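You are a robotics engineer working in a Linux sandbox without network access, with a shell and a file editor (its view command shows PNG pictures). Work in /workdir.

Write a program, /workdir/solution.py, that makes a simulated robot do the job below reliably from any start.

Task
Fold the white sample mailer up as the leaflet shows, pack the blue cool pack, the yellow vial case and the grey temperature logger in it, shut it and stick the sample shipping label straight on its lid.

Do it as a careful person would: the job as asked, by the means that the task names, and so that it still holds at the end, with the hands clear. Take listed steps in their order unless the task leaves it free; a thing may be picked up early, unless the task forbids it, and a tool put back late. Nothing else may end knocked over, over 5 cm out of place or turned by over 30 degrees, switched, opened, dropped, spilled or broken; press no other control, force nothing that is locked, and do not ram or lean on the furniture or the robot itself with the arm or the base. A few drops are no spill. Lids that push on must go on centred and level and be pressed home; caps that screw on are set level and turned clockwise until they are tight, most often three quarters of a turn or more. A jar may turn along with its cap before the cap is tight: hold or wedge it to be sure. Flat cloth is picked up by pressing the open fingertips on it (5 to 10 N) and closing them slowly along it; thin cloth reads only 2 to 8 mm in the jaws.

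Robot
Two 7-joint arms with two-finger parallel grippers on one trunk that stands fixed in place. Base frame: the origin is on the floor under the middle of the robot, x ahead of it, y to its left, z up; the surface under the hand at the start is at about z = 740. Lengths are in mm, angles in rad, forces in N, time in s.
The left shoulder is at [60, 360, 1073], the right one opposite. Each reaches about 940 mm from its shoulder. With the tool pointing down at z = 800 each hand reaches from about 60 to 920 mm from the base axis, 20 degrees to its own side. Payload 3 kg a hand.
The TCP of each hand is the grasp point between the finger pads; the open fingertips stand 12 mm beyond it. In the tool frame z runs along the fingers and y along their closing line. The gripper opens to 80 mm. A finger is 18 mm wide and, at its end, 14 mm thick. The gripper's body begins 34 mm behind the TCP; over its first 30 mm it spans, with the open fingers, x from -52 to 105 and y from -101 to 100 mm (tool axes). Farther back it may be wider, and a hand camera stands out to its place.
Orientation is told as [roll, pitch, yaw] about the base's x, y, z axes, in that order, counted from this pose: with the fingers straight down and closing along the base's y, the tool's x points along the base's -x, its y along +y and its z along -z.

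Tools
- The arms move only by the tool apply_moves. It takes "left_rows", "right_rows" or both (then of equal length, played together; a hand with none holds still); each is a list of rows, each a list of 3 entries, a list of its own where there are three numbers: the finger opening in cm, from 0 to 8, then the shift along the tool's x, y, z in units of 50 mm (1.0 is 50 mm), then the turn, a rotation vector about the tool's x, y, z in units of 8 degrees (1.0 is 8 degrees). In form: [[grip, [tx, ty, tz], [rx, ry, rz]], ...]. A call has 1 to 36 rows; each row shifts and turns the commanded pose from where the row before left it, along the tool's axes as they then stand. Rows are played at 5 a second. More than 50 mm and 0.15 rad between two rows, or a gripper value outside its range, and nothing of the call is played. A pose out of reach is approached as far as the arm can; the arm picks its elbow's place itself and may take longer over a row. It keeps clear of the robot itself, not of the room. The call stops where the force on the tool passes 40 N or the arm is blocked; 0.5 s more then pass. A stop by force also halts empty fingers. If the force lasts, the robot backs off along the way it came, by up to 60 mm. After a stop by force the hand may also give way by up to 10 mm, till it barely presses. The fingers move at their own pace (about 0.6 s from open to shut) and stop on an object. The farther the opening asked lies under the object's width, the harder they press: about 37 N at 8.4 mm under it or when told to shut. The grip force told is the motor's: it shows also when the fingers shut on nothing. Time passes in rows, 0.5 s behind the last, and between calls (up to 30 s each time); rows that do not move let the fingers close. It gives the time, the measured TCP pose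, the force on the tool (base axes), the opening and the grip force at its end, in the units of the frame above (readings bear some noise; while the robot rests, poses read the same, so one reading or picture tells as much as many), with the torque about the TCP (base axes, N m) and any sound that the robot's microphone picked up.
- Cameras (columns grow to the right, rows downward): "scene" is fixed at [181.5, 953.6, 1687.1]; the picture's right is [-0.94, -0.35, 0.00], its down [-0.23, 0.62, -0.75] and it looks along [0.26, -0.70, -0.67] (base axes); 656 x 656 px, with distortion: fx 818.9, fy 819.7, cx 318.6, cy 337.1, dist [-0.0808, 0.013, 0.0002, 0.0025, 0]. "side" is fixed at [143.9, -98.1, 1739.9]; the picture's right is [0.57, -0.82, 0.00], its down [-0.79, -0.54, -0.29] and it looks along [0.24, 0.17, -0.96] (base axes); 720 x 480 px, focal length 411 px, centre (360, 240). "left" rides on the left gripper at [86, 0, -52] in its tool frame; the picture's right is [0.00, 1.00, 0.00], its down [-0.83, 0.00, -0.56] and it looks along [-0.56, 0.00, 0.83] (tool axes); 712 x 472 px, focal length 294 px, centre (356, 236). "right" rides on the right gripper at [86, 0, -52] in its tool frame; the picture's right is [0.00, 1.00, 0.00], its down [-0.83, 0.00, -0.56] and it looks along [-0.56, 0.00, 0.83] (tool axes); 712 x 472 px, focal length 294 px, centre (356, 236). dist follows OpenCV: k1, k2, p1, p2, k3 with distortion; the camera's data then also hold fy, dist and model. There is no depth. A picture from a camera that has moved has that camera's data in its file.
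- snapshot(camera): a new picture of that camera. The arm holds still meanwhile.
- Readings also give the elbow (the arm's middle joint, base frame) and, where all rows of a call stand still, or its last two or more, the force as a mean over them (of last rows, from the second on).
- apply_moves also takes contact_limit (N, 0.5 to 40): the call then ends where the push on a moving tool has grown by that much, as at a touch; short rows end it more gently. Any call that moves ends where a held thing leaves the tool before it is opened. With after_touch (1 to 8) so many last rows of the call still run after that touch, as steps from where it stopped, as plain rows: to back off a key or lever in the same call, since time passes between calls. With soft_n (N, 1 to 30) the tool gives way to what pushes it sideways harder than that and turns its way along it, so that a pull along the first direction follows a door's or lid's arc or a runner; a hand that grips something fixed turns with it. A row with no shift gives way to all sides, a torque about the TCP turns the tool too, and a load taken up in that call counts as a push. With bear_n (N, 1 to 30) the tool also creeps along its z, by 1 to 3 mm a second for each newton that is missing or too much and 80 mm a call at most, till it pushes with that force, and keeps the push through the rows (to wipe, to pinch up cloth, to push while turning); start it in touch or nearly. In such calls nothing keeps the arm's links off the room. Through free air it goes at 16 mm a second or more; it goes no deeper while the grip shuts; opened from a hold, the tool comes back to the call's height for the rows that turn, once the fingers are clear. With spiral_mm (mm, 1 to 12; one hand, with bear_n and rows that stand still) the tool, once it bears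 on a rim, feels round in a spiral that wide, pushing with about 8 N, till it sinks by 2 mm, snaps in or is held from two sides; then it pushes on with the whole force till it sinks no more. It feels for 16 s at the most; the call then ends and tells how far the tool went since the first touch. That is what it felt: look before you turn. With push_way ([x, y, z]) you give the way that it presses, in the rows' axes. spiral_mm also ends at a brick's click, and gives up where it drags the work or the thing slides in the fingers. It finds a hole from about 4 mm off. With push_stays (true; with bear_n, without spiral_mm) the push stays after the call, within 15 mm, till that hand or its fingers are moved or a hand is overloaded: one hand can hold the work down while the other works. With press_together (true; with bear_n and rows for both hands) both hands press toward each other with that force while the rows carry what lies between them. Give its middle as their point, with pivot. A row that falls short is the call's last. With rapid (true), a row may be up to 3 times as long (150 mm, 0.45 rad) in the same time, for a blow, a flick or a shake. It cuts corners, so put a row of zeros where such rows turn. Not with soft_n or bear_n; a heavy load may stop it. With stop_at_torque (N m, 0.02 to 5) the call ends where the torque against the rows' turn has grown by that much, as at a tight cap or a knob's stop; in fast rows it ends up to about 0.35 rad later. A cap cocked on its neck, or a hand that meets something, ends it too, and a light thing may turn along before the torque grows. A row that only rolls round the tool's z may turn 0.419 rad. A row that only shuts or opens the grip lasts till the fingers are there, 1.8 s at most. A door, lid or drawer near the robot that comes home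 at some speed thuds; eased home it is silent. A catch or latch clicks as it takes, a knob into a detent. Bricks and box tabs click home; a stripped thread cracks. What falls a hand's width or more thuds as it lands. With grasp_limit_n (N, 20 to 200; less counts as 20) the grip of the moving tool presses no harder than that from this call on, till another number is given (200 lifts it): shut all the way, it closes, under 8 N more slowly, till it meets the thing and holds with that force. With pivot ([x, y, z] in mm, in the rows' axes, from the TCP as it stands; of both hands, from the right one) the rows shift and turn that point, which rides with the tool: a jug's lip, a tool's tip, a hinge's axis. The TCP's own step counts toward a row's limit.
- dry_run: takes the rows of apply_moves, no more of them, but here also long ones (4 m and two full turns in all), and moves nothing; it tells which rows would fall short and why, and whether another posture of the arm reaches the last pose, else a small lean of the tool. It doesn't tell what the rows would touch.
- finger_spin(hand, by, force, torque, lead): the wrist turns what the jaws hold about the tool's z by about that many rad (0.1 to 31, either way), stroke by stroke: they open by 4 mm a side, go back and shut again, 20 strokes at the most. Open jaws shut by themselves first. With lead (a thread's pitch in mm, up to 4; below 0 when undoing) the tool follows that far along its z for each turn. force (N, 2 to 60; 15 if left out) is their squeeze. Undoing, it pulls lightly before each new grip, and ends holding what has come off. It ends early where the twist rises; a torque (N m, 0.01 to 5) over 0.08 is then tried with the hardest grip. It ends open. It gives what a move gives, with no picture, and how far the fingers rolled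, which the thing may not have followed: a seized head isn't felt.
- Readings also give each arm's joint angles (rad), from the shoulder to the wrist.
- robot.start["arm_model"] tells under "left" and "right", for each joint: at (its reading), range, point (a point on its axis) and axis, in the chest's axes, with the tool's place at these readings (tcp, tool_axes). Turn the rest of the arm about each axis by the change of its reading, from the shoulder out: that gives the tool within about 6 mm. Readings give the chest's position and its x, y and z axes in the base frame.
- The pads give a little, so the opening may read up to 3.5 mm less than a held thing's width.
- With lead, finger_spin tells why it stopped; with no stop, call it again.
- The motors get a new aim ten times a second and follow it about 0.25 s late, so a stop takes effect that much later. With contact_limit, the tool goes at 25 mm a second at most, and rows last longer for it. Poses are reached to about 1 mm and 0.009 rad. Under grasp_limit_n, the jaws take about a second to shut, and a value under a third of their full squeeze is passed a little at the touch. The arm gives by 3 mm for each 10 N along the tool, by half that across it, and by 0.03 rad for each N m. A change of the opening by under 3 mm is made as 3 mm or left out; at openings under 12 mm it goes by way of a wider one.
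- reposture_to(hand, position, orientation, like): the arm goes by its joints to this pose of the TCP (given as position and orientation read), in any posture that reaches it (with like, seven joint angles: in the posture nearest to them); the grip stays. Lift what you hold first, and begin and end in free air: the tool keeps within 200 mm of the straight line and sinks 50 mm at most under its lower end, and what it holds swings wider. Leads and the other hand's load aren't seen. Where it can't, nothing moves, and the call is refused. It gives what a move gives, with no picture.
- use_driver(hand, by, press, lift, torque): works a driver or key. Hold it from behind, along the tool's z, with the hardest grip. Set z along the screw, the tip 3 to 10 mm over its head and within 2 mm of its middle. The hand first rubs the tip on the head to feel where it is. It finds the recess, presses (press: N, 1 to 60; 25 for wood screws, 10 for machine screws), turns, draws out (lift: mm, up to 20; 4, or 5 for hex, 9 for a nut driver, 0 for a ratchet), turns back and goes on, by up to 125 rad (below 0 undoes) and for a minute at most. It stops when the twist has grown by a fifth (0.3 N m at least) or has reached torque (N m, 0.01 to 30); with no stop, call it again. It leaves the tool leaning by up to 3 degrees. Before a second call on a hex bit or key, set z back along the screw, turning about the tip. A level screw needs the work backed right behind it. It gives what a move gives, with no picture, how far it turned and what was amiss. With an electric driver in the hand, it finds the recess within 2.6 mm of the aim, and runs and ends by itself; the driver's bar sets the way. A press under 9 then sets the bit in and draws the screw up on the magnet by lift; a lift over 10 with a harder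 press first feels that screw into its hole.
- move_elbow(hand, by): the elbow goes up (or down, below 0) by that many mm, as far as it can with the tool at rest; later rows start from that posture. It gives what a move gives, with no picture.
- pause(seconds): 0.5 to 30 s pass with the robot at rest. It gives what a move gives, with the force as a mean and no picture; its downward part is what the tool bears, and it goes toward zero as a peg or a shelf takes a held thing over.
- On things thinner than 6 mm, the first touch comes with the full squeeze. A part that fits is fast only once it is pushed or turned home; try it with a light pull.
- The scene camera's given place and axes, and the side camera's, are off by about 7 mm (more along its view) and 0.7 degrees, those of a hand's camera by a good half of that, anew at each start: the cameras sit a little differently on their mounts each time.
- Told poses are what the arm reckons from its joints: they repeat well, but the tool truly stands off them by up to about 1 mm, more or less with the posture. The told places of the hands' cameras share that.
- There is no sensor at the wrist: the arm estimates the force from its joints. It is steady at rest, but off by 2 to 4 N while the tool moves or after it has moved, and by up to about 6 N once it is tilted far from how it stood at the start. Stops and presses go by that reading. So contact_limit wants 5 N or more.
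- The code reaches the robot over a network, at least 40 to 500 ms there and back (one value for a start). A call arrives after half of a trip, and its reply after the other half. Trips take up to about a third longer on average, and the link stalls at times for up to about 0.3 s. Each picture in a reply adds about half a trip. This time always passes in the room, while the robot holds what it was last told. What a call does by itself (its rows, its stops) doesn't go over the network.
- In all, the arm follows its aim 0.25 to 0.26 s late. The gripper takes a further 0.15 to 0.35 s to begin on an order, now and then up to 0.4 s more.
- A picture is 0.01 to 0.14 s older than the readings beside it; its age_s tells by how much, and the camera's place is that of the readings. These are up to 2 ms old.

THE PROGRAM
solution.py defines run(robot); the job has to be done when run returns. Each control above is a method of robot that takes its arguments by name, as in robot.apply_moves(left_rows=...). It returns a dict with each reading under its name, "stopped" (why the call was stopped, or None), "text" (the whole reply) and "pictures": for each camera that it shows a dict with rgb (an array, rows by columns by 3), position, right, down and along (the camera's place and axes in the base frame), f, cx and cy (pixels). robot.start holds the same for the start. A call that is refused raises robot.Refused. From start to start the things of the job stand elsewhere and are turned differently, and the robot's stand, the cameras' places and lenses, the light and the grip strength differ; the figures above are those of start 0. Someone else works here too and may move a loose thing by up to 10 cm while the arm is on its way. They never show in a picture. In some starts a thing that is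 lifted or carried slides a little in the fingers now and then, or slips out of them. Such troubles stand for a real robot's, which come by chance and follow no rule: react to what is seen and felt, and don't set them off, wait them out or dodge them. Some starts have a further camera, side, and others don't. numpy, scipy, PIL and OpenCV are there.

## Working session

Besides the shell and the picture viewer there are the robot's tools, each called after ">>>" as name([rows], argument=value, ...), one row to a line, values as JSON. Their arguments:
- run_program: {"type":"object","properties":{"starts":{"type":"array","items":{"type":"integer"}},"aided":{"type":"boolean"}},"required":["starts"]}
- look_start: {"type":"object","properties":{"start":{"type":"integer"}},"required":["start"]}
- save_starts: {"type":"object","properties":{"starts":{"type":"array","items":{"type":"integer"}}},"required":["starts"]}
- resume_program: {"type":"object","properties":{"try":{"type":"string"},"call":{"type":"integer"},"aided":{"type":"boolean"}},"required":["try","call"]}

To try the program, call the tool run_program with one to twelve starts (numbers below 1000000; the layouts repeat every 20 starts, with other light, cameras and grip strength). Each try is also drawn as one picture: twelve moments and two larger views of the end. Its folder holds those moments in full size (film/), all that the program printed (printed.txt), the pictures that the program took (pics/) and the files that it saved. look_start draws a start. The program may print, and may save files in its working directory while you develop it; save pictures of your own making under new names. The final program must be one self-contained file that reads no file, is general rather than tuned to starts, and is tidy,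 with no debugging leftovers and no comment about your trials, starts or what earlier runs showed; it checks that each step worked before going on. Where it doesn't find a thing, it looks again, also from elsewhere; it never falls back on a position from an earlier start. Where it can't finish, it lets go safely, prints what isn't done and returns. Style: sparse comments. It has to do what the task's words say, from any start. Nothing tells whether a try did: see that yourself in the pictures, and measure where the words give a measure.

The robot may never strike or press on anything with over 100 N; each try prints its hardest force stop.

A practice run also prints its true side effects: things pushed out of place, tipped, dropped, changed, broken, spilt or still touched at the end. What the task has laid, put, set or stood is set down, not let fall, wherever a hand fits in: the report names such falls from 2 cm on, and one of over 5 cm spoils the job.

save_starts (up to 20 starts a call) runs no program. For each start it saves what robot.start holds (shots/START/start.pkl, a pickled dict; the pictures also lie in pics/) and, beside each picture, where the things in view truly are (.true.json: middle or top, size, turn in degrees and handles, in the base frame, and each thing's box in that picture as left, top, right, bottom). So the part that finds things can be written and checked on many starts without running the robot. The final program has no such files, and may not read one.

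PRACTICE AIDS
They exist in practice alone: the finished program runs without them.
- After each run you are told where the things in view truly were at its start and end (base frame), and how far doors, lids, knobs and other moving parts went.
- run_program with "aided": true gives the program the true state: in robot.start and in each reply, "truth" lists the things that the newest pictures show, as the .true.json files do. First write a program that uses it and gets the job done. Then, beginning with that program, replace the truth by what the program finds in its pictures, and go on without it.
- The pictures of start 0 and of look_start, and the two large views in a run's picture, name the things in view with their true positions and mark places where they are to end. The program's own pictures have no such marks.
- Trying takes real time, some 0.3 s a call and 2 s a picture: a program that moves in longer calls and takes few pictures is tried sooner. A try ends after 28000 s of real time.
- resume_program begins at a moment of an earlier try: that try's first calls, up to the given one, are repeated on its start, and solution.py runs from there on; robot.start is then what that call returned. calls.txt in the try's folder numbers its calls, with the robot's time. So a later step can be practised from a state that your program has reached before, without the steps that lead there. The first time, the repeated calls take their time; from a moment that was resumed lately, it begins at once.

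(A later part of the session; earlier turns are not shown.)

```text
truly, at the end (base frame, mm): white sample mailer middle [549.0, 110.0, 741.0], turned -92.0 degrees; blue cool pack middle [549.0, 156.0, 751.0], turned 177.0 degrees; white sample mailer inside top [553.0, 110.0, 743.0], turned -92.0 degrees; yellow vial case middle [546.0, 60.0, 752.0], turned -2.0 degrees; grey temperature logger middle [547.0, 108.0, 751.0], turned 178.0 degrees; sample shipping label middle [538.0, 90.0, 798.0], turned -92.0 degrees; white sample mailer left wall top middle [552.0, 201.0, 800.0], turned to 88.9 degrees (shut 90.0, open 0.0); white sample mailer right wall top middle [546.0, 20.0, 800.0], turned to 88.6 degrees (shut 90.0, open 0.0); white sample mailer left lid wing middle [552.0, 189.0, 776.0], turned to 100.0 degrees (shut 90.0, open 0.0); white sample mailer left outer wall middle [552.0, 204.0, 771.0], turned to 89.5 degrees (shut 90.0, open 0.0); white sample mailer left front ear middle [520.0, 202.0, 769.0], turned to 89.5 degrees (shut 90.0, open 0.0); white sample mailer right lid wing middle [547.0, 30.0, 776.0], turned to 94.5 degrees (shut 90.0, open 0.0); white sample mailer left inner wall middle [552.0, 197.0, 771.0], turned to 90.4 degrees (shut 90.0, open 0.0); white sample mailer right outer wall middle [546.0, 17.0, 771.0], turned to 89.5 degrees (shut 90.0, open 0.0); white sample mailer right inner wall middle [546.0, 24.0, 771.0], turned to 90.7 degrees (shut 90.0, open 0.0); white sample mailer left back ear middle [583.0, 199.0, 769.0], turned to 89.5 degrees (shut 90.0, open 0.0)
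truly, parts that move: white sample mailer right inner wall turns from 90 (shut) to 0 (open) degrees: 0 at the start, 0 to 109.8 on the way, 90.7 at the end; white sample mailer left inner wall turns from 90 (shut) to 0 (open) degrees: 0 at the start, 0 to 109 on the way, 90.4 at the end; white sample mailer left back ear turns from 90 (shut) to 0 (open) degrees: 0 at the start, -1.9 to 144.8 on the way, 89.5 at the end; white sample mailer right wall top turns from 90 (shut) to 0 (open) degrees: 0 at the start, -0.2 to 98.3 on the way, 88.6 at the end; white sample mailer left wall top turns from 90 (shut) to 0 (open) degrees: 0 at the start, 0 to 99 on the way, 88.9 at the end; white sample mailer left lid wing turns from 90 (shut) to 0 (open) degrees: 0 at the start, 0 to 172 on the way, 100 at the end; white sample mailer right outer wall turns from 90 (shut) to 0 (open) degrees: -0 at the start, -0 to 90.4 on the way, 89.5 at the end; white sample mailer left outer wall turns from 90 (shut) to 0 (open) degrees: -0 at the start, -0 to 90.4 on the way, 89.5 at the end
DONE

start 111: the program ran to its end; ended at 1331 s after 681 calls; force stops 7, the hardest at 40 N; side effects: none; picture: runs/094_start111/film.png
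truly, at the start (base frame, mm): white sample mailer middle [461.0, -40.0, 741.0], turned -95.0 degrees; blue cool pack middle [453.0, 276.0, 748.0], turned -2.0 degrees; white sample mailer inside top [465.0, -40.0, 743.0], turned -95.0 degrees; yellow vial case middle [680.0, 150.0, 749.0], turned -160.0 degrees; grey temperature logger middle [465.0, -414.0, 748.0], turned 57.0 degrees; sample shipping label middle [649.0, -355.0, 815.0], turned -106.0 degrees; white sample mailer right inner wall middle [446.0, -226.0, 741.0], turned to 0.0 degrees (shut 90.0, open 0.0); white sample mailer right wall top middle [448.0, -194.0, 741.0], turned to 0.0 degrees (shut 90.0, open 0.0); white sample mailer right outer wall middle [451.0, -162.0, 741.0], turned to -0.0 degrees (shut 90.0, open 0.0); white sample mailer right back ear middle [535.0, -161.0, 741.0], turned to 0.0 degrees (shut 90.0, open 0.0); white sample mailer right front ear middle [368.0, -148.0, 741.0], turned to -0.0 degrees (shut 90.0, open 0.0); white sample mailer left inner wall middle [475.0, 146.0, 741.0], turned to 0.0 degrees (shut 90.0, open 0.0); white sample mailer left wall top middle [473.0, 115.0, 741.0], turned to 0.0 degrees (shut 90.0, open 0.0); white sample mailer left back ear middle [553.0, 68.0, 741.0], turned to 0.0 degrees (shut 90.0, open 0.0); label feeder middle [690.0, -366.0, 777.0], turned -106.0 degrees; white sample mailer left lid wing middle [639.0, 50.0, 741.0], turned to 0.0 degrees (shut 90.0, open 0.0)
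truly, at the end (base frame, mm): white sample mailer middle [512.0, 15.0, 741.0], turned -92.0 degrees; blue cool pack middle [514.0, 60.0, 751.0], turned -3.0 degrees; white sample mailer inside top [516.0, 15.0, 743.0], turned -92.0 degrees; yellow vial case middle [509.0, -29.0, 752.0], turned 178.0 degrees; sample shipping label middle [507.0, -3.0, 799.0], turned -92.0 degrees; white sample mailer right wall top middle [509.0, -75.0, 800.0], turned to 88.2 degrees (shut 90.0, open 0.0); white sample mailer left wall top middle [515.0, 105.0, 800.0], turned to 88.6 degrees (shut 90.0, open 0.0); white sample mailer right lid wing middle [510.0, -65.0, 776.0], turned to 94.5 degrees (shut 90.0, open 0.0); white sample mailer left lid wing middle [515.0, 94.0, 776.0], turned to 99.8 degrees (shut 90.0, open 0.0); white sample mailer right outer wall middle [509.0, -78.0, 771.0], turned to 89.5 degrees (shut 90.0, open 0.0); white sample mailer left outer wall middle [515.0, 109.0, 771.0], turned to 89.5 degrees (shut 90.0, open 0.0); white sample mailer right front ear middle [477.0, -74.0, 769.0], turned to 89.5 degrees (shut 90.0, open 0.0); white sample mailer left front ear middle [483.0, 106.0, 769.0], turned to 89.5 degrees (shut 90.0, open 0.0); white sample mailer right inner wall middle [509.0, -71.0, 771.0], turned to 91.1 degrees (shut 90.0, open 0.0); white sample mailer left inner wall middle [515.0, 102.0, 771.0], turned to 90.7 degrees (shut 90.0, open 0.0); white sample mailer right back ear middle [540.0, -76.0, 769.0], turned to 89.5 degrees (shut 90.0, open 0.0)
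truly, parts that move: white sample mailer right inner wall turns from 90 (shut) to 0 (open) degrees: 0 at the start, 0 to 111.7 on the way, 91.1 at the end; white sample mailer right wall top turns from 90 (shut) to 0 (open) degrees: 0 at the start, -0.2 to 99.6 on the way, 88.2 at the end; white sample mailer right outer wall turns from 90 (shut) to 0 (open) degrees: -0 at the start, -0 to 90.4 on the way, 89.5 at the end; white sample mailer right back ear turns from 90 (shut) to 0 (open) degrees: 0 at the start, -1.9 to 144.4 on the way, 89.5 at the end; white sample mailer right front ear turns from 90 (shut) to 0 (open) degrees: -0 at the start, -0 to 145.2 on the way, 89.5 at the end; white sample mailer left inner wall turns from 90 (shut) to 0 (open) degrees: 0 at the start, 0 to 110.6 on the way, 90.7 at the end; white sample mailer left wall top turns from 90 (shut) to 0 (open) degrees: 0 at the start, 0 to 99 on the way, 88.6 at the end; white sample mailer left back ear turns from 90 (shut) to 0 (open) degrees: 0 at the start, -1.9 to 145.1 on the way, 89.5 at the end
DONE

start 112: the program ran to its end; ended at 1056 s after 425 calls; force stops 1, the hardest at 40 N; side effects: none; picture: runs/094_start112/film.png
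truly, at the start (base frame, mm): white sample mailer middle [388.0, -9.0, 741.0], turned -87.0 degrees; blue cool pack middle [393.0, 365.0, 748.0], turned -131.0 degrees; white sample mailer inside top [392.0, -9.0, 743.0], turned -87.0 degrees; yellow vial case middle [517.0, 300.0, 749.0], turned 43.0 degrees; grey temperature logger middle [356.0, -286.0, 748.0], turned -38.0 degrees; sample shipping label middle [507.0, -257.0, 815.0], turned -81.0 degrees; label feeder middle [549.0, -250.0, 777.0], turned -81.0 degrees; white sample mailer left back ear middle [466.0, 110.0, 741.0], turned to 0.0 degrees (shut 90.0, open 0.0); white sample mailer left lid wing middle [553.0, 102.0, 741.0], turned to 0.0 degrees (shut 90.0, open 0.0); white sample mailer left inner wall middle [379.0, 177.0, 741.0], turned to 0.0 degrees (shut 90.0, open 0.0); white sample mailer left wall top middle [380.0, 146.0, 741.0], turned to 0.0 degrees (shut 90.0, open 0.0); white sample mailer left outer wall middle [382.0, 113.0, 741.0], turned to -0.0 degrees (shut 90.0, open 0.0); white sample mailer right back ear middle [478.0, -120.0, 741.0], turned to 0.0 degrees (shut 90.0, open 0.0); white sample mailer right inner wall middle [397.0, -195.0, 741.0], turned to 0.0 degrees (shut 90.0, open 0.0); white sample mailer right wall top middle [395.0, -164.0, 741.0], turned to 0.0 degrees (shut 90.0, open 0.0); white sample mailer right outer wall middle [394.0, -131.0, 741.0], turned to -0.0 degrees (shut 90.0, open 0.0)
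truly, at the end (base frame, mm): white sample mailer middle [476.0, 182.0, 741.0], turned -90.0 degrees; blue cool pack middle [394.0, 498.0, 748.0], turned -131.0 degrees; white sample mailer inside top [480.0, 182.0, 743.0], turned -90.0 degrees; yellow vial case middle [636.0, 479.0, 749.0], turned 43.0 degrees; grey temperature logger middle [356.0, -286.0, 748.0], turned -38.0 degrees; sample shipping label middle [507.0, -257.0, 815.0], turned -81.0 degrees; white sample mailer right lid wing middle [558.0, 79.0, 853.0], turned to -1.0 degrees (shut 90.0, open 0.0); white sample mailer left lid wing middle [556.0, 285.0, 853.0], turned to 1.2 degrees (shut 90.0, open 0.0); white sample mailer right inner wall middle [477.0, 35.0, 783.0], turned to 92.6 degrees (shut 90.0, open 0.0); white sample mailer tuck flap middle [574.0, 182.0, 930.0], turned to -0.0 degrees (shut 90.0, open 0.0); white sample mailer right front ear middle [438.0, 89.0, 774.0], turned to 84.4 degrees (shut 90.0, open 0.0); white sample mailer left front ear middle [436.0, 279.0, 774.0], turned to 71.6 degrees (shut 90.0, open 0.0); white sample mailer right back ear middle [515.0, 90.0, 774.0], turned to 84.9 degrees (shut 90.0, open 0.0); white sample mailer left back ear middle [514.0, 277.0, 774.0], turned to 78.0 degrees (shut 90.0, open 0.0); white sample mailer lid middle [557.0, 182.0, 852.0], turned to -0.8 degrees (shut 90.0, open 0.0); white sample mailer right wall top middle [477.0, 28.0, 756.0], turned to 4.5 degrees (shut 90.0, open 0.0)
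truly, parts that move: white sample mailer left back ear turns from 90 (shut) to 0 (open) degrees: 0 at the start, -1.7 to 144 on the way, 78 at the end; white sample mailer left lid wing turns from 90 (shut) to 0 (open) degrees: 0 at the start, 0 to 5.5 on the way, 1.2 at the end; white sample mailer left inner wall turns from 90 (shut) to 0 (open) degrees: 0 at the start, 0 to 0.6 on the way, 0.6 at the end; white sample mailer left wall top turns from 90 (shut) to 0 (open) degrees: 0 at the start, 0 to 0.9 on the way, 0.9 at the end; white sample mailer left outer wall turns from 90 (shut) to 0 (open) degrees: -0 at the start, -0 to 15.7 on the way, 1.9 at the end; white sample mailer right back ear turns from 90 (shut) to 0 (open) degrees: 0 at the start, -1.7 to 144.3 on the way, 84.9 at the end; white sample mailer right inner wall turns from 90 (shut) to 0 (open) degrees: 0 at the start, 0 to 153.9 on the way, 92.6 at the end; white sample mailer right wall top turns from 90 (shut) to 0 (open) degrees: 0 at the start, -28.4 to 72.9 on the way, 4.5 at the end
GIVEUP locking the right wall locking the right wall failed 4 times

start 113: the program ran to its end; ended at 1148 s after 567 calls; force stops 1, the hardest at 40 N; side effects: none; picture: runs/094_start113/film.png
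truly, at the start (base frame, mm): white sample mailer middle [505.0, -28.0, 741.0], turned -120.0 degrees; blue cool pack middle [529.0, 316.0, 748.0], turned 46.0 degrees; white sample mailer inside top [508.0, -30.0, 743.0], turned -120.0 degrees; yellow vial case middle [452.0, 208.0, 749.0], turned -48.0 degrees; grey temperature logger middle [471.0, -446.0, 748.0], turned -97.0 degrees; sample shipping label middle [635.0, -350.0, 815.0], turned -67.0 degrees; white sample mailer left inner wall middle [598.0, 134.0, 741.0], turned to 0.0 degrees (shut 90.0, open 0.0); white sample mailer left wall top middle [582.0, 106.0, 741.0], turned to 0.0 degrees (shut 90.0, open 0.0); white sample mailer left outer wall middle [566.0, 78.0, 741.0], turned to -0.0 degrees (shut 90.0, open 0.0); label feeder middle [674.0, -333.0, 777.0], turned -67.0 degrees; white sample mailer left back ear middle [635.0, 30.0, 741.0], turned to 0.0 degrees (shut 90.0, open 0.0); white sample mailer left front ear middle [489.0, 113.0, 741.0], turned to -0.0 degrees (shut 90.0, open 0.0); white sample mailer right lid wing middle [601.0, -202.0, 741.0], turned to 0.0 degrees (shut 90.0, open 0.0); white sample mailer right back ear middle [521.0, -170.0, 741.0], turned to 0.0 degrees (shut 90.0, open 0.0); white sample mailer right inner wall middle [412.0, -190.0, 741.0], turned to 0.0 degrees (shut 90.0, open 0.0); white sample mailer left lid wing middle [704.0, -23.0, 741.0], turned to 0.0 degrees (shut 90.0, open 0.0)
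truly, at the end (base frame, mm): white sample mailer middle [530.0, 60.0, 741.0], turned -91.0 degrees; blue cool pack middle [532.0, 104.0, 751.0], turned -2.0 degrees; white sample mailer inside top [534.0, 60.0, 743.0], turned -91.0 degrees; yellow vial case middle [528.0, 14.0, 752.0], turned 0.0 degrees; grey temperature logger middle [529.0, 57.0, 751.0], turned 180.0 degrees; sample shipping label middle [524.0, 37.0, 799.0], turned -91.0 degrees; white sample mailer left wall top middle [531.0, 150.0, 800.0], turned to 89.5 degrees (shut 90.0, open 0.0); white sample mailer right wall top middle [529.0, -30.0, 800.0], turned to 89.0 degrees (shut 90.0, open 0.0); white sample mailer left lid wing middle [532.0, 138.0, 776.0], turned to 100.1 degrees (shut 90.0, open 0.0); white sample mailer left outer wall middle [531.0, 154.0, 771.0], turned to 89.5 degrees (shut 90.0, open 0.0); white sample mailer right lid wing middle [530.0, -21.0, 776.0], turned to 92.4 degrees (shut 90.0, open 0.0); white sample mailer left front ear middle [499.0, 151.0, 769.0], turned to 89.5 degrees (shut 90.0, open 0.0); white sample mailer left inner wall middle [531.0, 147.0, 771.0], turned to 89.8 degrees (shut 90.0, open 0.0); white sample mailer right outer wall middle [529.0, -33.0, 771.0], turned to 89.5 degrees (shut 90.0, open 0.0); white sample mailer right front ear middle [497.0, -30.0, 769.0], turned to 89.5 degrees (shut 90.0, open 0.0); white sample mailer right inner wall middle [529.0, -26.0, 771.0], turned to 90.3 degrees (shut 90.0, open 0.0)
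truly, parts that move: white sample mailer left inner wall turns from 90 (shut) to 0 (open) degrees: 0 at the start, 0 to 109.3 on the way, 89.8 at the end; white sample mailer left wall top turns from 90 (shut) to 0 (open) degrees: 0 at the start, 0 to 99.3 on the way, 89.5 at the end; white sample mailer left outer wall turns from 90 (shut) to 0 (open) degrees: -0 at the start, -0 to 90.4 on the way, 89.5 at the end; white sample mailer left back ear turns from 90 (shut) to 0 (open) degrees: 0 at the start, -2.1 to 144.3 on the way, 89.5 at the end; white sample mailer left front ear turns from 90 (shut) to 0 (open) degrees: -0 at the start, -0.1 to 146.4 on the way, 89.5 at the end; white sample mailer right lid wing turns from 90 (shut) to 0 (open) degrees: 0 at the start, 0 to 157.8 on the way, 92.4 at the end; white sample mailer right back ear turns from 90 (shut) to 0 (open) degrees: 0 at the start, -2.1 to 142.5 on the way, 89.5 at the end; white sample mailer right inner wall turns from 90 (shut) to 0 (open) degrees: 0 at the start, -0.1 to 106.9 on the way, 90.3 at the end
DONE

start 114: the program ran to its end; ended at 1309 s after 543 calls; force stops 1, the hardest at 40 N; side effects: none; picture: runs/094_start114/film.png
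truly, at the start (base frame, mm): white sample mailer middle [459.0, -130.0, 741.0], turned -94.0 degrees; blue cool pack middle [487.0, 257.0, 748.0], turned 22.0 degrees; white sample mailer inside top [463.0, -130.0, 743.0], turned -94.0 degrees; yellow vial case middle [668.0, 120.0, 749.0], turned 42.0 degrees; grey temperature logger middle [394.0, -423.0, 748.0], turned 53.0 degrees; sample shipping label middle [602.0, -366.0, 815.0], turned -66.0 degrees; label feeder middle [641.0, -348.0, 777.0], turned -66.0 degrees; mailer leaflet middle [857.0, -17.0, 873.0], turned -90.0 degrees; white sample mailer right inner wall middle [445.0, -316.0, 741.0], turned to 0.0 degrees (shut 90.0, open 0.0); white sample mailer right wall top middle [447.0, -284.0, 741.0], turned to 0.0 degrees (shut 90.0, open 0.0); white sample mailer right back ear middle [534.0, -250.0, 741.0], turned to 0.0 degrees (shut 90.0, open 0.0); white sample mailer right outer wall middle [450.0, -252.0, 741.0], turned to -0.0 degrees (shut 90.0, open 0.0); white sample mailer left lid wing middle [636.0, -39.0, 741.0], turned to 0.0 degrees (shut 90.0, open 0.0); white sample mailer right lid wing middle [621.0, -245.0, 741.0], turned to 0.0 degrees (shut 90.0, open 0.0); white sample mailer left back ear middle [551.0, -21.0, 741.0], turned to 0.0 degrees (shut 90.0, open 0.0); white sample mailer left inner wall middle [472.0, 57.0, 741.0], turned to 0.0 degrees (shut 90.0, open 0.0)
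truly, at the end (base frame, mm): white sample mailer middle [516.0, 40.0, 741.0], turned -89.0 degrees; blue cool pack middle [519.0, 84.0, 751.0], turned 0.0 degrees; white sample mailer inside top [520.0, 40.0, 743.0], turned -89.0 degrees; yellow vial case middle [514.0, -12.0, 752.0], turned 1.0 degrees; grey temperature logger middle [515.0, 38.0, 751.0], turned 1.0 degrees; sample shipping label middle [512.0, 18.0, 799.0], turned -89.0 degrees; white sample mailer left wall top middle [515.0, 130.0, 800.0], turned to 89.0 degrees (shut 90.0, open 0.0); white sample mailer right wall top middle [517.0, -51.0, 800.0], turned to 88.3 degrees (shut 90.0, open 0.0); white sample mailer left lid wing middle [516.0, 118.0, 776.0], turned to 101.0 degrees (shut 90.0, open 0.0); white sample mailer left outer wall middle [515.0, 133.0, 771.0], turned to 89.5 degrees (shut 90.0, open 0.0); white sample mailer left front ear middle [484.0, 129.0, 769.0], turned to 89.5 degrees (shut 90.0, open 0.0); white sample mailer right lid wing middle [518.0, -41.0, 776.0], turned to 94.8 degrees (shut 90.0, open 0.0); white sample mailer left inner wall middle [515.0, 126.0, 771.0], turned to 90.3 degrees (shut 90.0, open 0.0); white sample mailer right outer wall middle [517.0, -54.0, 771.0], turned to 89.5 degrees (shut 90.0, open 0.0); white sample mailer right front ear middle [486.0, -51.0, 769.0], turned to 89.5 degrees (shut 90.0, open 0.0); white sample mailer right inner wall middle [517.0, -47.0, 771.0], turned to 91.0 degrees (shut 90.0, open 0.0)
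truly, parts that move: white sample mailer right inner wall turns from 90 (shut) to 0 (open) degrees: 0 at the start, 0 to 111.1 on the way, 91 at the end; white sample mailer right wall top turns from 90 (shut) to 0 (open) degrees: 0 at the start, -0.3 to 99.2 on the way, 88.3 at the end; white sample mailer right back ear turns from 90 (shut) to 0 (open) degrees: 0 at the start, -2 to 145.2 on the way, 89.5 at the end; white sample mailer right outer wall turns from 90 (shut) to 0 (open) degrees: -0 at the start, -0 to 90.5 on the way, 89.5 at the end; white sample mailer left lid wing turns from 90 (shut) to 0 (open) degrees: 0 at the start, 0 to 172 on the way, 101 at the end; white sample mailer right lid wing turns from 90 (shut) to 0 (open) degrees: 0 at the start, 0 to 160.1 on the way, 94.8 at the end; white sample mailer left back ear turns from 90 (shut) to 0 (open) degrees: 0 at the start, -2 to 146.9 on the way, 89.5 at the end; white sample mailer left inner wall turns from 90 (shut) to 0 (open) degrees: 0 at the start, 0 to 109.5 on the way, 90.3 at the end
DONE

start 115: the program ran to its end; ended at 928 s after 379 calls; force stops 5, the hardest at 40 N; side effects: none; picture: runs/094_start115/film.png
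truly, at the start (base frame, mm): white sample mailer middle [542.0, -59.0, 741.0], turned -105.0 degrees; blue cool pack middle [492.0, 252.0, 748.0], turned -171.0 degrees; white sample mailer inside top [546.0, -60.0, 743.0], turned -105.0 degrees; yellow vial case middle [753.0, 144.0, 749.0], turned 7.0 degrees; grey temperature logger middle [512.0, -347.0, 748.0], turned 4.0 degrees; sample shipping label middle [775.0, -297.0, 815.0], turned -116.0 degrees; white sample mailer left inner wall middle [590.0, 122.0, 741.0], turned to 0.0 degrees (shut 90.0, open 0.0); white sample mailer left wall top middle [582.0, 91.0, 741.0], turned to 0.0 degrees (shut 90.0, open 0.0); white sample mailer left outer wall middle [574.0, 60.0, 741.0], turned to -0.0 degrees (shut 90.0, open 0.0); white sample mailer left back ear middle [653.0, 31.0, 741.0], turned to 0.0 degrees (shut 90.0, open 0.0); white sample mailer left front ear middle [490.0, 74.0, 741.0], turned to -0.0 degrees (shut 90.0, open 0.0); white sample mailer left lid wing middle [733.0, -3.0, 741.0], turned to 0.0 degrees (shut 90.0, open 0.0); white sample mailer back wall middle [625.0, -81.0, 741.0], turned to -0.0 degrees (shut 90.0, open 0.0); white sample mailer right inner wall middle [494.0, -239.0, 741.0], turned to 0.0 degrees (shut 90.0, open 0.0); white sample mailer right wall top middle [502.0, -208.0, 741.0], turned to 0.0 degrees (shut 90.0, open 0.0); white sample mailer front wall middle [460.0, -37.0, 741.0], turned to 0.0 degrees (shut 90.0, open 0.0)
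truly, at the end (base frame, mm): white sample mailer middle [494.0, -2.0, 741.0], turned -90.0 degrees; blue cool pack middle [482.0, 306.0, 748.0], turned -170.0 degrees; white sample mailer inside top [498.0, -2.0, 743.0], turned -90.0 degrees; yellow vial case middle [746.0, 280.0, 749.0], turned 7.0 degrees; grey temperature logger middle [512.0, -347.0, 748.0], turned 4.0 degrees; sample shipping label middle [775.0, -297.0, 815.0], turned -116.0 degrees; white sample mailer left lid wing middle [550.0, 101.0, 855.0], turned to 1.3 degrees (shut 90.0, open 0.0); white sample mailer right lid wing middle [550.0, -105.0, 855.0], turned to -1.3 degrees (shut 90.0, open 0.0); white sample mailer tuck flap middle [550.0, -2.0, 935.0], turned to -0.0 degrees (shut 90.0, open 0.0); white sample mailer right wall top middle [494.0, -92.0, 800.0], turned to 88.8 degrees (shut 90.0, open 0.0); white sample mailer left inner wall middle [495.0, 174.0, 786.0], turned to 1.1 degrees (shut 90.0, open 0.0); white sample mailer left wall top middle [495.0, 146.0, 770.0], turned to 1.1 degrees (shut 90.0, open 0.0); white sample mailer lid middle [550.0, -2.0, 854.0], turned to -0.4 degrees (shut 90.0, open 0.0); white sample mailer right outer wall middle [494.0, -95.0, 771.0], turned to 89.5 degrees (shut 90.0, open 0.0); white sample mailer right front ear middle [462.0, -92.0, 769.0], turned to 89.5 degrees (shut 90.0, open 0.0); white sample mailer right inner wall middle [494.0, -88.0, 771.0], turned to 90.5 degrees (shut 90.0, open 0.0)
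truly, parts that move: white sample mailer left inner wall turns from 90 (shut) to 0 (open) degrees: 0 at the start, 0 to 1.2 on the way, 1.1 at the end; white sample mailer left wall top turns from 90 (shut) to 0 (open) degrees: 0 at the start, 0 to 1.2 on the way, 1.1 at the end; white sample mailer left outer wall turns from 90 (shut) to 0 (open) degrees: -0 at the start, -0.1 to 2.3 on the way, 0.7 at the end; white sample mailer left back ear turns from 90 (shut) to 0 (open) degrees: 0 at the start, -1.9 to 144.4 on the way, 85.5 at the end; white sample mailer left front ear turns from 90 (shut) to 0 (open) degrees: -0 at the start, -0.6 to 144.6 on the way, 84.2 at the end; white sample mailer left lid wing turns from 90 (shut) to 0 (open) degrees: 0 at the start, 0 to 6.5 on the way, 1.3 at the end; white sample mailer back wall turns from 90 (shut) to 0 (open) degrees: -0 at the start, -0 to 91.5 on the way, 90.4 at the end; white sample mailer right inner wall turns from 90 (shut) to 0 (open) degrees: 0 at the start, 0 to 109.1 on the way, 90.5 at the end
GIVEUP locking the left wall locking the left wall failed 4 times

start 116: the program ran to its end; ended at 1633 s after 748 calls; force stops 3, the hardest at 40 N; side effects: none; picture: runs/094_start116/film.png
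truly, at the start (base frame, mm): white sample mailer middle [650.0, -53.0, 741.0], turned 125.0 degrees; blue cool pack middle [537.0, 243.0, 748.0], turned 101.0 degrees; white sample mailer inside top [647.0, -55.0, 743.0], turned 125.0 degrees; yellow vial case middle [817.0, 65.0, 749.0], turned -72.0 degrees; grey temperature logger middle [517.0, -356.0, 748.0], turned -107.0 degrees; sample shipping label middle [654.0, -437.0, 815.0], turned -64.0 degrees; white sample mailer left lid wing middle [569.0, -235.0, 741.0], turned to 0.0 degrees (shut 90.0, open 0.0); white sample mailer tuck flap middle [445.0, -195.0, 741.0], turned to -0.0 degrees (shut 90.0, open 0.0); white sample mailer lid middle [511.0, -150.0, 741.0], turned to -0.0 degrees (shut 90.0, open 0.0); white sample mailer left back ear middle [647.0, -195.0, 741.0], turned to 0.0 degrees (shut 90.0, open 0.0); white sample mailer back wall middle [580.0, -102.0, 741.0], turned to -0.0 degrees (shut 90.0, open 0.0); white sample mailer right inner wall middle [544.0, 100.0, 741.0], turned to 0.0 degrees (shut 90.0, open 0.0); white sample mailer right wall top middle [562.0, 74.0, 741.0], turned to 0.0 degrees (shut 90.0, open 0.0); label feeder middle [693.0, -419.0, 777.0], turned -64.0 degrees; white sample mailer right outer wall middle [581.0, 48.0, 741.0], turned to -0.0 degrees (shut 90.0, open 0.0); white sample mailer right lid wing middle [452.0, -65.0, 741.0], turned to 0.0 degrees (shut 90.0, open 0.0)
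truly, at the end (base frame, mm): white sample mailer middle [492.0, -28.0, 741.0], turned -89.0 degrees; yellow vial case middle [489.0, -75.0, 752.0], turned 1.0 degrees; grey temperature logger middle [490.0, -30.0, 751.0], turned -179.0 degrees; sample shipping label middle [490.0, -51.0, 799.0], turned -89.0 degrees; white sample mailer left wall top middle [490.0, 62.0, 800.0], turned to 89.3 degrees (shut 90.0, open 0.0); white sample mailer right wall top middle [494.0, -118.0, 800.0], turned to 89.4 degrees (shut 90.0, open 0.0); white sample mailer left lid wing middle [491.0, 50.0, 776.0], turned to 99.0 degrees (shut 90.0, open 0.0); white sample mailer left outer wall middle [490.0, 65.0, 771.0], turned to 89.5 degrees (shut 90.0, open 0.0); white sample mailer left front ear middle [458.0, 61.0, 769.0], turned to 89.5 degrees (shut 90.0, open 0.0); white sample mailer left inner wall middle [490.0, 58.0, 771.0], turned to 90.0 degrees (shut 90.0, open 0.0); white sample mailer right lid wing middle [495.0, -109.0, 776.0], turned to 93.7 degrees (shut 90.0, open 0.0); white sample mailer right outer wall middle [495.0, -122.0, 771.0], turned to 89.5 degrees (shut 90.0, open 0.0); white sample mailer right inner wall middle [494.0, -115.0, 771.0], turned to 89.9 degrees (shut 90.0, open 0.0); white sample mailer left back ear middle [521.0, 63.0, 769.0], turned to 89.5 degrees (shut 90.0, open 0.0); white sample mailer lid middle [493.0, -28.0, 797.0], turned to 91.5 degrees (shut 90.0, open 0.0); white sample mailer front wall middle [436.0, -30.0, 770.0], turned to 89.4 degrees (shut 90.0, open 0.0)
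truly, parts that move: white sample mailer left lid wing turns from 90 (shut) to 0 (open) degrees: 0 at the start, 0 to 172 on the way, 99 at the end; white sample mailer tuck flap turns from 90 (shut) to 0 (open) degrees: -0 at the start, -0 to 114.6 on the way, 88 at the end; white sample mailer lid turns from 90 (shut) to 0 (open) degrees: -0 at the start, -2.6 to 91.5 on the way, 91.5 at the end; white sample mailer left back ear turns from 90 (shut) to 0 (open) degrees: 0 at the start, -1.8 to 147.7 on the way, 89.5 at the end; white sample mailer back wall turns from 90 (shut) to 0 (open) degrees: -0 at the start, -0 to 91.3 on the way, 90.9 at the end; white sample mailer right inner wall turns from 90 (shut) to 0 (open) degrees: 0 at the start, 0 to 108.9 on the way, 89.9 at the end; white sample mailer right wall top turns from 90 (shut) to 0 (open) degrees: 0 at the start, -0.2 to 99.2 on the way, 89.4 at the end; white sample mailer right outer wall turns from 90 (shut) to 0 (open) degrees: -0 at the start, -0 to 90.1 on the way, 89.5 at the end
DONE

start 117: the program ran to its end; ended at 1240 s after 579 calls; force stops 1, the hardest at 40 N; side effects: none; picture: runs/094_start117/film.png
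truly, at the start (base frame, mm): white sample mailer middle [437.0, 33.0, 741.0], turned -90.0 degrees; blue cool pack middle [693.0, 344.0, 748.0], turned 105.0 degrees; white sample mailer inside top [441.0, 33.0, 743.0], turned -90.0 degrees; yellow vial case middle [604.0, 224.0, 749.0], turned 27.0 degrees; grey temperature logger middle [412.0, -343.0, 748.0], turned 36.0 degrees; sample shipping label middle [666.0, -287.0, 815.0], turned -73.0 degrees; label feeder middle [707.0, -274.0, 777.0], turned -73.0 degrees; white sample mailer left inner wall middle [438.0, 220.0, 741.0], turned to 0.0 degrees (shut 90.0, open 0.0); white sample mailer left wall top middle [438.0, 188.0, 741.0], turned to 0.0 degrees (shut 90.0, open 0.0); white sample mailer left back ear middle [522.0, 148.0, 741.0], turned to 0.0 degrees (shut 90.0, open 0.0); white sample mailer right lid wing middle [608.0, -70.0, 741.0], turned to 0.0 degrees (shut 90.0, open 0.0); white sample mailer left outer wall middle [438.0, 156.0, 741.0], turned to -0.0 degrees (shut 90.0, open 0.0); white sample mailer right back ear middle [521.0, -82.0, 741.0], turned to 0.0 degrees (shut 90.0, open 0.0); white sample mailer left lid wing middle [608.0, 136.0, 741.0], turned to 0.0 degrees (shut 90.0, open 0.0); white sample mailer right inner wall middle [437.0, -153.0, 741.0], turned to 0.0 degrees (shut 90.0, open 0.0); white sample mailer right wall top middle [437.0, -122.0, 741.0], turned to 0.0 degrees (shut 90.0, open 0.0)
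truly, at the end (base frame, mm): white sample mailer middle [560.0, 110.0, 741.0], turned -90.0 degrees; blue cool pack middle [557.0, 156.0, 751.0], turned 179.0 degrees; white sample mailer inside top [564.0, 110.0, 743.0], turned -90.0 degrees; yellow vial case middle [558.0, 65.0, 752.0], turned 0.0 degrees; grey temperature logger middle [560.0, 110.0, 751.0], turned 0.0 degrees; sample shipping label middle [556.0, 91.0, 799.0], turned -90.0 degrees; white sample mailer left wall top middle [560.0, 200.0, 799.0], turned to 91.5 degrees (shut 90.0, open 0.0); white sample mailer right wall top middle [561.0, 20.0, 800.0], turned to 89.4 degrees (shut 90.0, open 0.0); white sample mailer left lid wing middle [561.0, 188.0, 776.0], turned to 99.5 degrees (shut 90.0, open 0.0); white sample mailer left outer wall middle [560.0, 203.0, 771.0], turned to 89.5 degrees (shut 90.0, open 0.0); white sample mailer right lid wing middle [561.0, 30.0, 776.0], turned to 95.4 degrees (shut 90.0, open 0.0); white sample mailer left front ear middle [528.0, 200.0, 769.0], turned to 89.5 degrees (shut 90.0, open 0.0); white sample mailer right outer wall middle [561.0, 16.0, 771.0], turned to 89.5 degrees (shut 90.0, open 0.0); white sample mailer left inner wall middle [560.0, 196.0, 771.0], turned to 87.8 degrees (shut 90.0, open 0.0); white sample mailer right front ear middle [529.0, 20.0, 769.0], turned to 89.5 degrees (shut 90.0, open 0.0); white sample mailer right inner wall middle [561.0, 23.0, 771.0], turned to 89.9 degrees (shut 90.0, open 0.0)
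truly, parts that move: white sample mailer left inner wall turns from 90 (shut) to 0 (open) degrees: 0 at the start, 0 to 107.7 on the way, 87.8 at the end; white sample mailer left wall top turns from 90 (shut) to 0 (open) degrees: 0 at the start, 0 to 98.7 on the way, 91.5 at the end; white sample mailer left back ear turns from 90 (shut) to 0 (open) degrees: 0 at the start, -2 to 134.1 on the way, 89.5 at the end; white sample mailer right lid wing turns from 90 (shut) to 0 (open) degrees: 0 at the start, -0.5 to 160.7 on the way, 95.4 at the end; white sample mailer left outer wall turns from 90 (shut) to 0 (open) degrees: -0 at the start, -0 to 90.4 on the way, 89.5 at the end; white sample mailer right back ear turns from 90 (shut) to 0 (open) degrees: 0 at the start, -2 to 136.5 on the way, 89.5 at the end; white sample mailer left lid wing turns from 90 (shut) to 0 (open) degrees: 0 at the start, 0 to 172 on the way, 99.5 at the end; white sample mailer right inner wall turns from 90 (shut) to 0 (open) degrees: 0 at the start, 0 to 106.3 on the way, 89.9 at the end
DONE

start 118: the program ran to its end; ended at 1078 s after 520 calls; force stops 0; side effects: none; picture: runs/094_start118/film.png
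truly, at the start (base frame, mm): white sample mailer middle [536.0, 30.0, 741.0], turned -65.0 degrees; blue cool pack middle [498.0, 329.0, 748.0], turned -137.0 degrees; white sample mailer inside top [540.0, 32.0, 743.0], turned -65.0 degrees; yellow vial case middle [685.0, 307.0, 749.0], turned 175.0 degrees; grey temperature logger middle [555.0, -250.0, 748.0], turned -26.0 degrees; sample shipping label middle [671.0, -290.0, 815.0], turned -65.0 degrees; label feeder middle [710.0, -272.0, 777.0], turned -65.0 degrees; white sample mailer right inner wall middle [615.0, -139.0, 741.0], turned to 0.0 degrees (shut 90.0, open 0.0); white sample mailer right wall top middle [602.0, -110.0, 741.0], turned to 0.0 degrees (shut 90.0, open 0.0); white sample mailer right front ear middle [508.0, -109.0, 741.0], turned to -0.0 degrees (shut 90.0, open 0.0); white sample mailer right outer wall middle [588.0, -80.0, 741.0], turned to -0.0 degrees (shut 90.0, open 0.0); white sample mailer left lid wing middle [646.0, 196.0, 741.0], turned to 0.0 degrees (shut 90.0, open 0.0); white sample mailer left back ear middle [563.0, 170.0, 741.0], turned to 0.0 degrees (shut 90.0, open 0.0); white sample mailer left inner wall middle [457.0, 199.0, 741.0], turned to 0.0 degrees (shut 90.0, open 0.0); white sample mailer left wall top middle [470.0, 171.0, 741.0], turned to 0.0 degrees (shut 90.0, open 0.0); white sample mailer right back ear middle [661.0, -38.0, 741.0], turned to 0.0 degrees (shut 90.0, open 0.0)
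truly, at the end (base frame, mm): white sample mailer middle [555.0, 114.0, 741.0], turned -89.0 degrees; blue cool pack middle [551.0, 159.0, 751.0], turned -180.0 degrees; white sample mailer inside top [559.0, 114.0, 743.0], turned -89.0 degrees; yellow vial case middle [554.0, 68.0, 752.0], turned -179.0 degrees; grey temperature logger middle [553.0, 113.0, 751.0], turned 1.0 degrees; sample shipping label middle [549.0, 96.0, 799.0], turned -89.0 degrees; white sample mailer left wall top middle [554.0, 204.0, 800.0], turned to 88.8 degrees (shut 90.0, open 0.0); white sample mailer right wall top middle [555.0, 24.0, 800.0], turned to 88.4 degrees (shut 90.0, open 0.0); white sample mailer left lid wing middle [555.0, 192.0, 776.0], turned to 99.9 degrees (shut 90.0, open 0.0); white sample mailer left outer wall middle [554.0, 208.0, 771.0], turned to 89.5 degrees (shut 90.0, open 0.0); white sample mailer left front ear middle [522.0, 204.0, 769.0], turned to 89.5 degrees (shut 90.0, open 0.0); white sample mailer right lid wing middle [556.0, 34.0, 776.0], turned to 95.2 degrees (shut 90.0, open 0.0); white sample mailer left inner wall middle [554.0, 200.0, 771.0], turned to 90.5 degrees (shut 90.0, open 0.0); white sample mailer right outer wall middle [555.0, 20.0, 771.0], turned to 89.5 degrees (shut 90.0, open 0.0); white sample mailer right front ear middle [524.0, 24.0, 769.0], turned to 89.5 degrees (shut 90.0, open 0.0); white sample mailer right inner wall middle [555.0, 28.0, 771.0], turned to 90.9 degrees (shut 90.0, open 0.0)
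truly, parts that move: white sample mailer right inner wall turns from 90 (shut) to 0 (open) degrees: 0 at the start, 0 to 110.1 on the way, 90.9 at the end; white sample mailer right wall top turns from 90 (shut) to 0 (open) degrees: 0 at the start, -0.2 to 98.5 on the way, 88.4 at the end; white sample mailer right front ear turns from 90 (shut) to 0 (open) degrees: -0 at the start, -0 to 146.1 on the way, 89.5 at the end; white sample mailer right outer wall turns from 90 (shut) to 0 (open) degrees: -0 at the start, -0 to 90.4 on the way, 89.5 at the end; white sample mailer left lid wing turns from 90 (shut) to 0 (open) degrees: 0 at the start, 0 to 172 on the way, 99.9 at the end; white sample mailer left back ear turns from 90 (shut) to 0 (open) degrees: 0 at the start, -1.7 to 144.5 on the way, 89.5 at the end; white sample mailer left inner wall turns from 90 (shut) to 0 (open) degrees: 0 at the start, 0 to 110.1 on the way, 90.5 at the end; white sample mailer left wall top turns from 90 (shut) to 0 (open) degrees: 0 at the start, 0 to 99.1 on the way, 88.8 at the end
DONE

start 119: the program ran to its end; ended at 969 s after 436 calls; force stops 1, the hardest at 40 N; side effects: none; picture: runs/094_start119/film.png
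truly, at the start (base frame, mm): white sample mailer middle [460.0, -79.0, 741.0], turned -113.0 degrees; blue cool pack middle [451.0, 214.0, 748.0], turned -174.0 degrees; white sample mailer inside top [463.0, -81.0, 743.0], turned -113.0 degrees; yellow vial case middle [619.0, 245.0, 749.0], turned 21.0 degrees; grey temperature logger middle [472.0, -433.0, 748.0], turned -126.0 degrees; sample shipping label middle [618.0, -394.0, 815.0], turned -78.0 degrees; label feeder middle [660.0, -385.0, 777.0], turned -78.0 degrees; white sample mailer left front ear middle [427.0, 59.0, 741.0], turned to -0.0 degrees (shut 90.0, open 0.0); white sample mailer left outer wall middle [508.0, 34.0, 741.0], turned to -0.0 degrees (shut 90.0, open 0.0); white sample mailer front wall middle [381.0, -46.0, 741.0], turned to 0.0 degrees (shut 90.0, open 0.0); white sample mailer left wall top middle [520.0, 63.0, 741.0], turned to 0.0 degrees (shut 90.0, open 0.0); white sample mailer left inner wall middle [533.0, 93.0, 741.0], turned to 0.0 degrees (shut 90.0, open 0.0); white sample mailer right lid wing middle [576.0, -241.0, 741.0], turned to 0.0 degrees (shut 90.0, open 0.0); white sample mailer right back ear middle [492.0, -218.0, 741.0], turned to 0.0 degrees (shut 90.0, open 0.0); white sample mailer left back ear middle [582.0, -7.0, 741.0], turned to 0.0 degrees (shut 90.0, open 0.0); white sample mailer right inner wall middle [386.0, -251.0, 741.0], turned to 0.0 degrees (shut 90.0, open 0.0)
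truly, at the end (base frame, mm): white sample mailer middle [481.0, -3.0, 741.0], turned -94.0 degrees; blue cool pack middle [454.0, 300.0, 748.0], turned -174.0 degrees; white sample mailer inside top [485.0, -4.0, 743.0], turned -94.0 degrees; yellow vial case middle [576.0, 301.0, 749.0], turned 22.0 degrees; grey temperature logger middle [472.0, -433.0, 748.0], turned -126.0 degrees; sample shipping label middle [618.0, -394.0, 815.0], turned -78.0 degrees; white sample mailer right lid wing middle [563.0, -112.0, 850.0], turned to -1.3 degrees (shut 90.0, open 0.0); white sample mailer left lid wing middle [572.0, 93.0, 852.0], turned to 13.3 degrees (shut 90.0, open 0.0); white sample mailer right inner wall middle [470.0, -175.0, 776.0], turned to 56.3 degrees (shut 90.0, open 0.0); white sample mailer left front ear middle [447.0, 98.0, 774.0], turned to 69.2 degrees (shut 90.0, open 0.0); white sample mailer right front ear middle [436.0, -93.0, 774.0], turned to 84.6 degrees (shut 90.0, open 0.0); white sample mailer right back ear middle [514.0, -100.0, 774.0], turned to 79.2 degrees (shut 90.0, open 0.0); white sample mailer tuck flap middle [596.0, -11.0, 925.0], turned to -0.0 degrees (shut 90.0, open 0.0); white sample mailer left back ear middle [531.0, 98.0, 773.0], turned to 54.2 degrees (shut 90.0, open 0.0); white sample mailer lid middle [569.0, -9.0, 850.0], turned to -5.7 degrees (shut 90.0, open 0.0); white sample mailer right wall top middle [471.0, -157.0, 751.0], turned to -5.7 degrees (shut 90.0, open 0.0)
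truly, parts that move: white sample mailer left front ear turns from 90 (shut) to 0 (open) degrees: -0 at the start, -0.4 to 145.7 on the way, 69.2 at the end; white sample mailer left outer wall turns from 90 (shut) to 0 (open) degrees: -0 at the start, -0 to 25.6 on the way, 5.3 at the end; white sample mailer front wall turns from 90 (shut) to 0 (open) degrees: 0 at the start, 0 to 128.1 on the way, 75.7 at the end; white sample mailer left wall top turns from 90 (shut) to 0 (open) degrees: 0 at the start, 0 to 0.9 on the way, 0.7 at the end; white sample mailer left inner wall turns from 90 (shut) to 0 (open) degrees: 0 at the start, 0 to 0.6 on the way, 0.5 at the end; white sample mailer right lid wing turns from 90 (shut) to 0 (open) degrees: 0 at the start, -1.8 to 0 on the way, -1.3 at the end; white sample mailer right back ear turns from 90 (shut) to 0 (open) degrees: 0 at the start, -1.9 to 147 on the way, 79.2 at the end; white sample mailer left back ear turns from 90 (shut) to 0 (open) degrees: 0 at the start, -1.9 to 145.3 on the way, 54.2 at the end
GIVEUP locking the right wall locking the right wall failed 4 times
```

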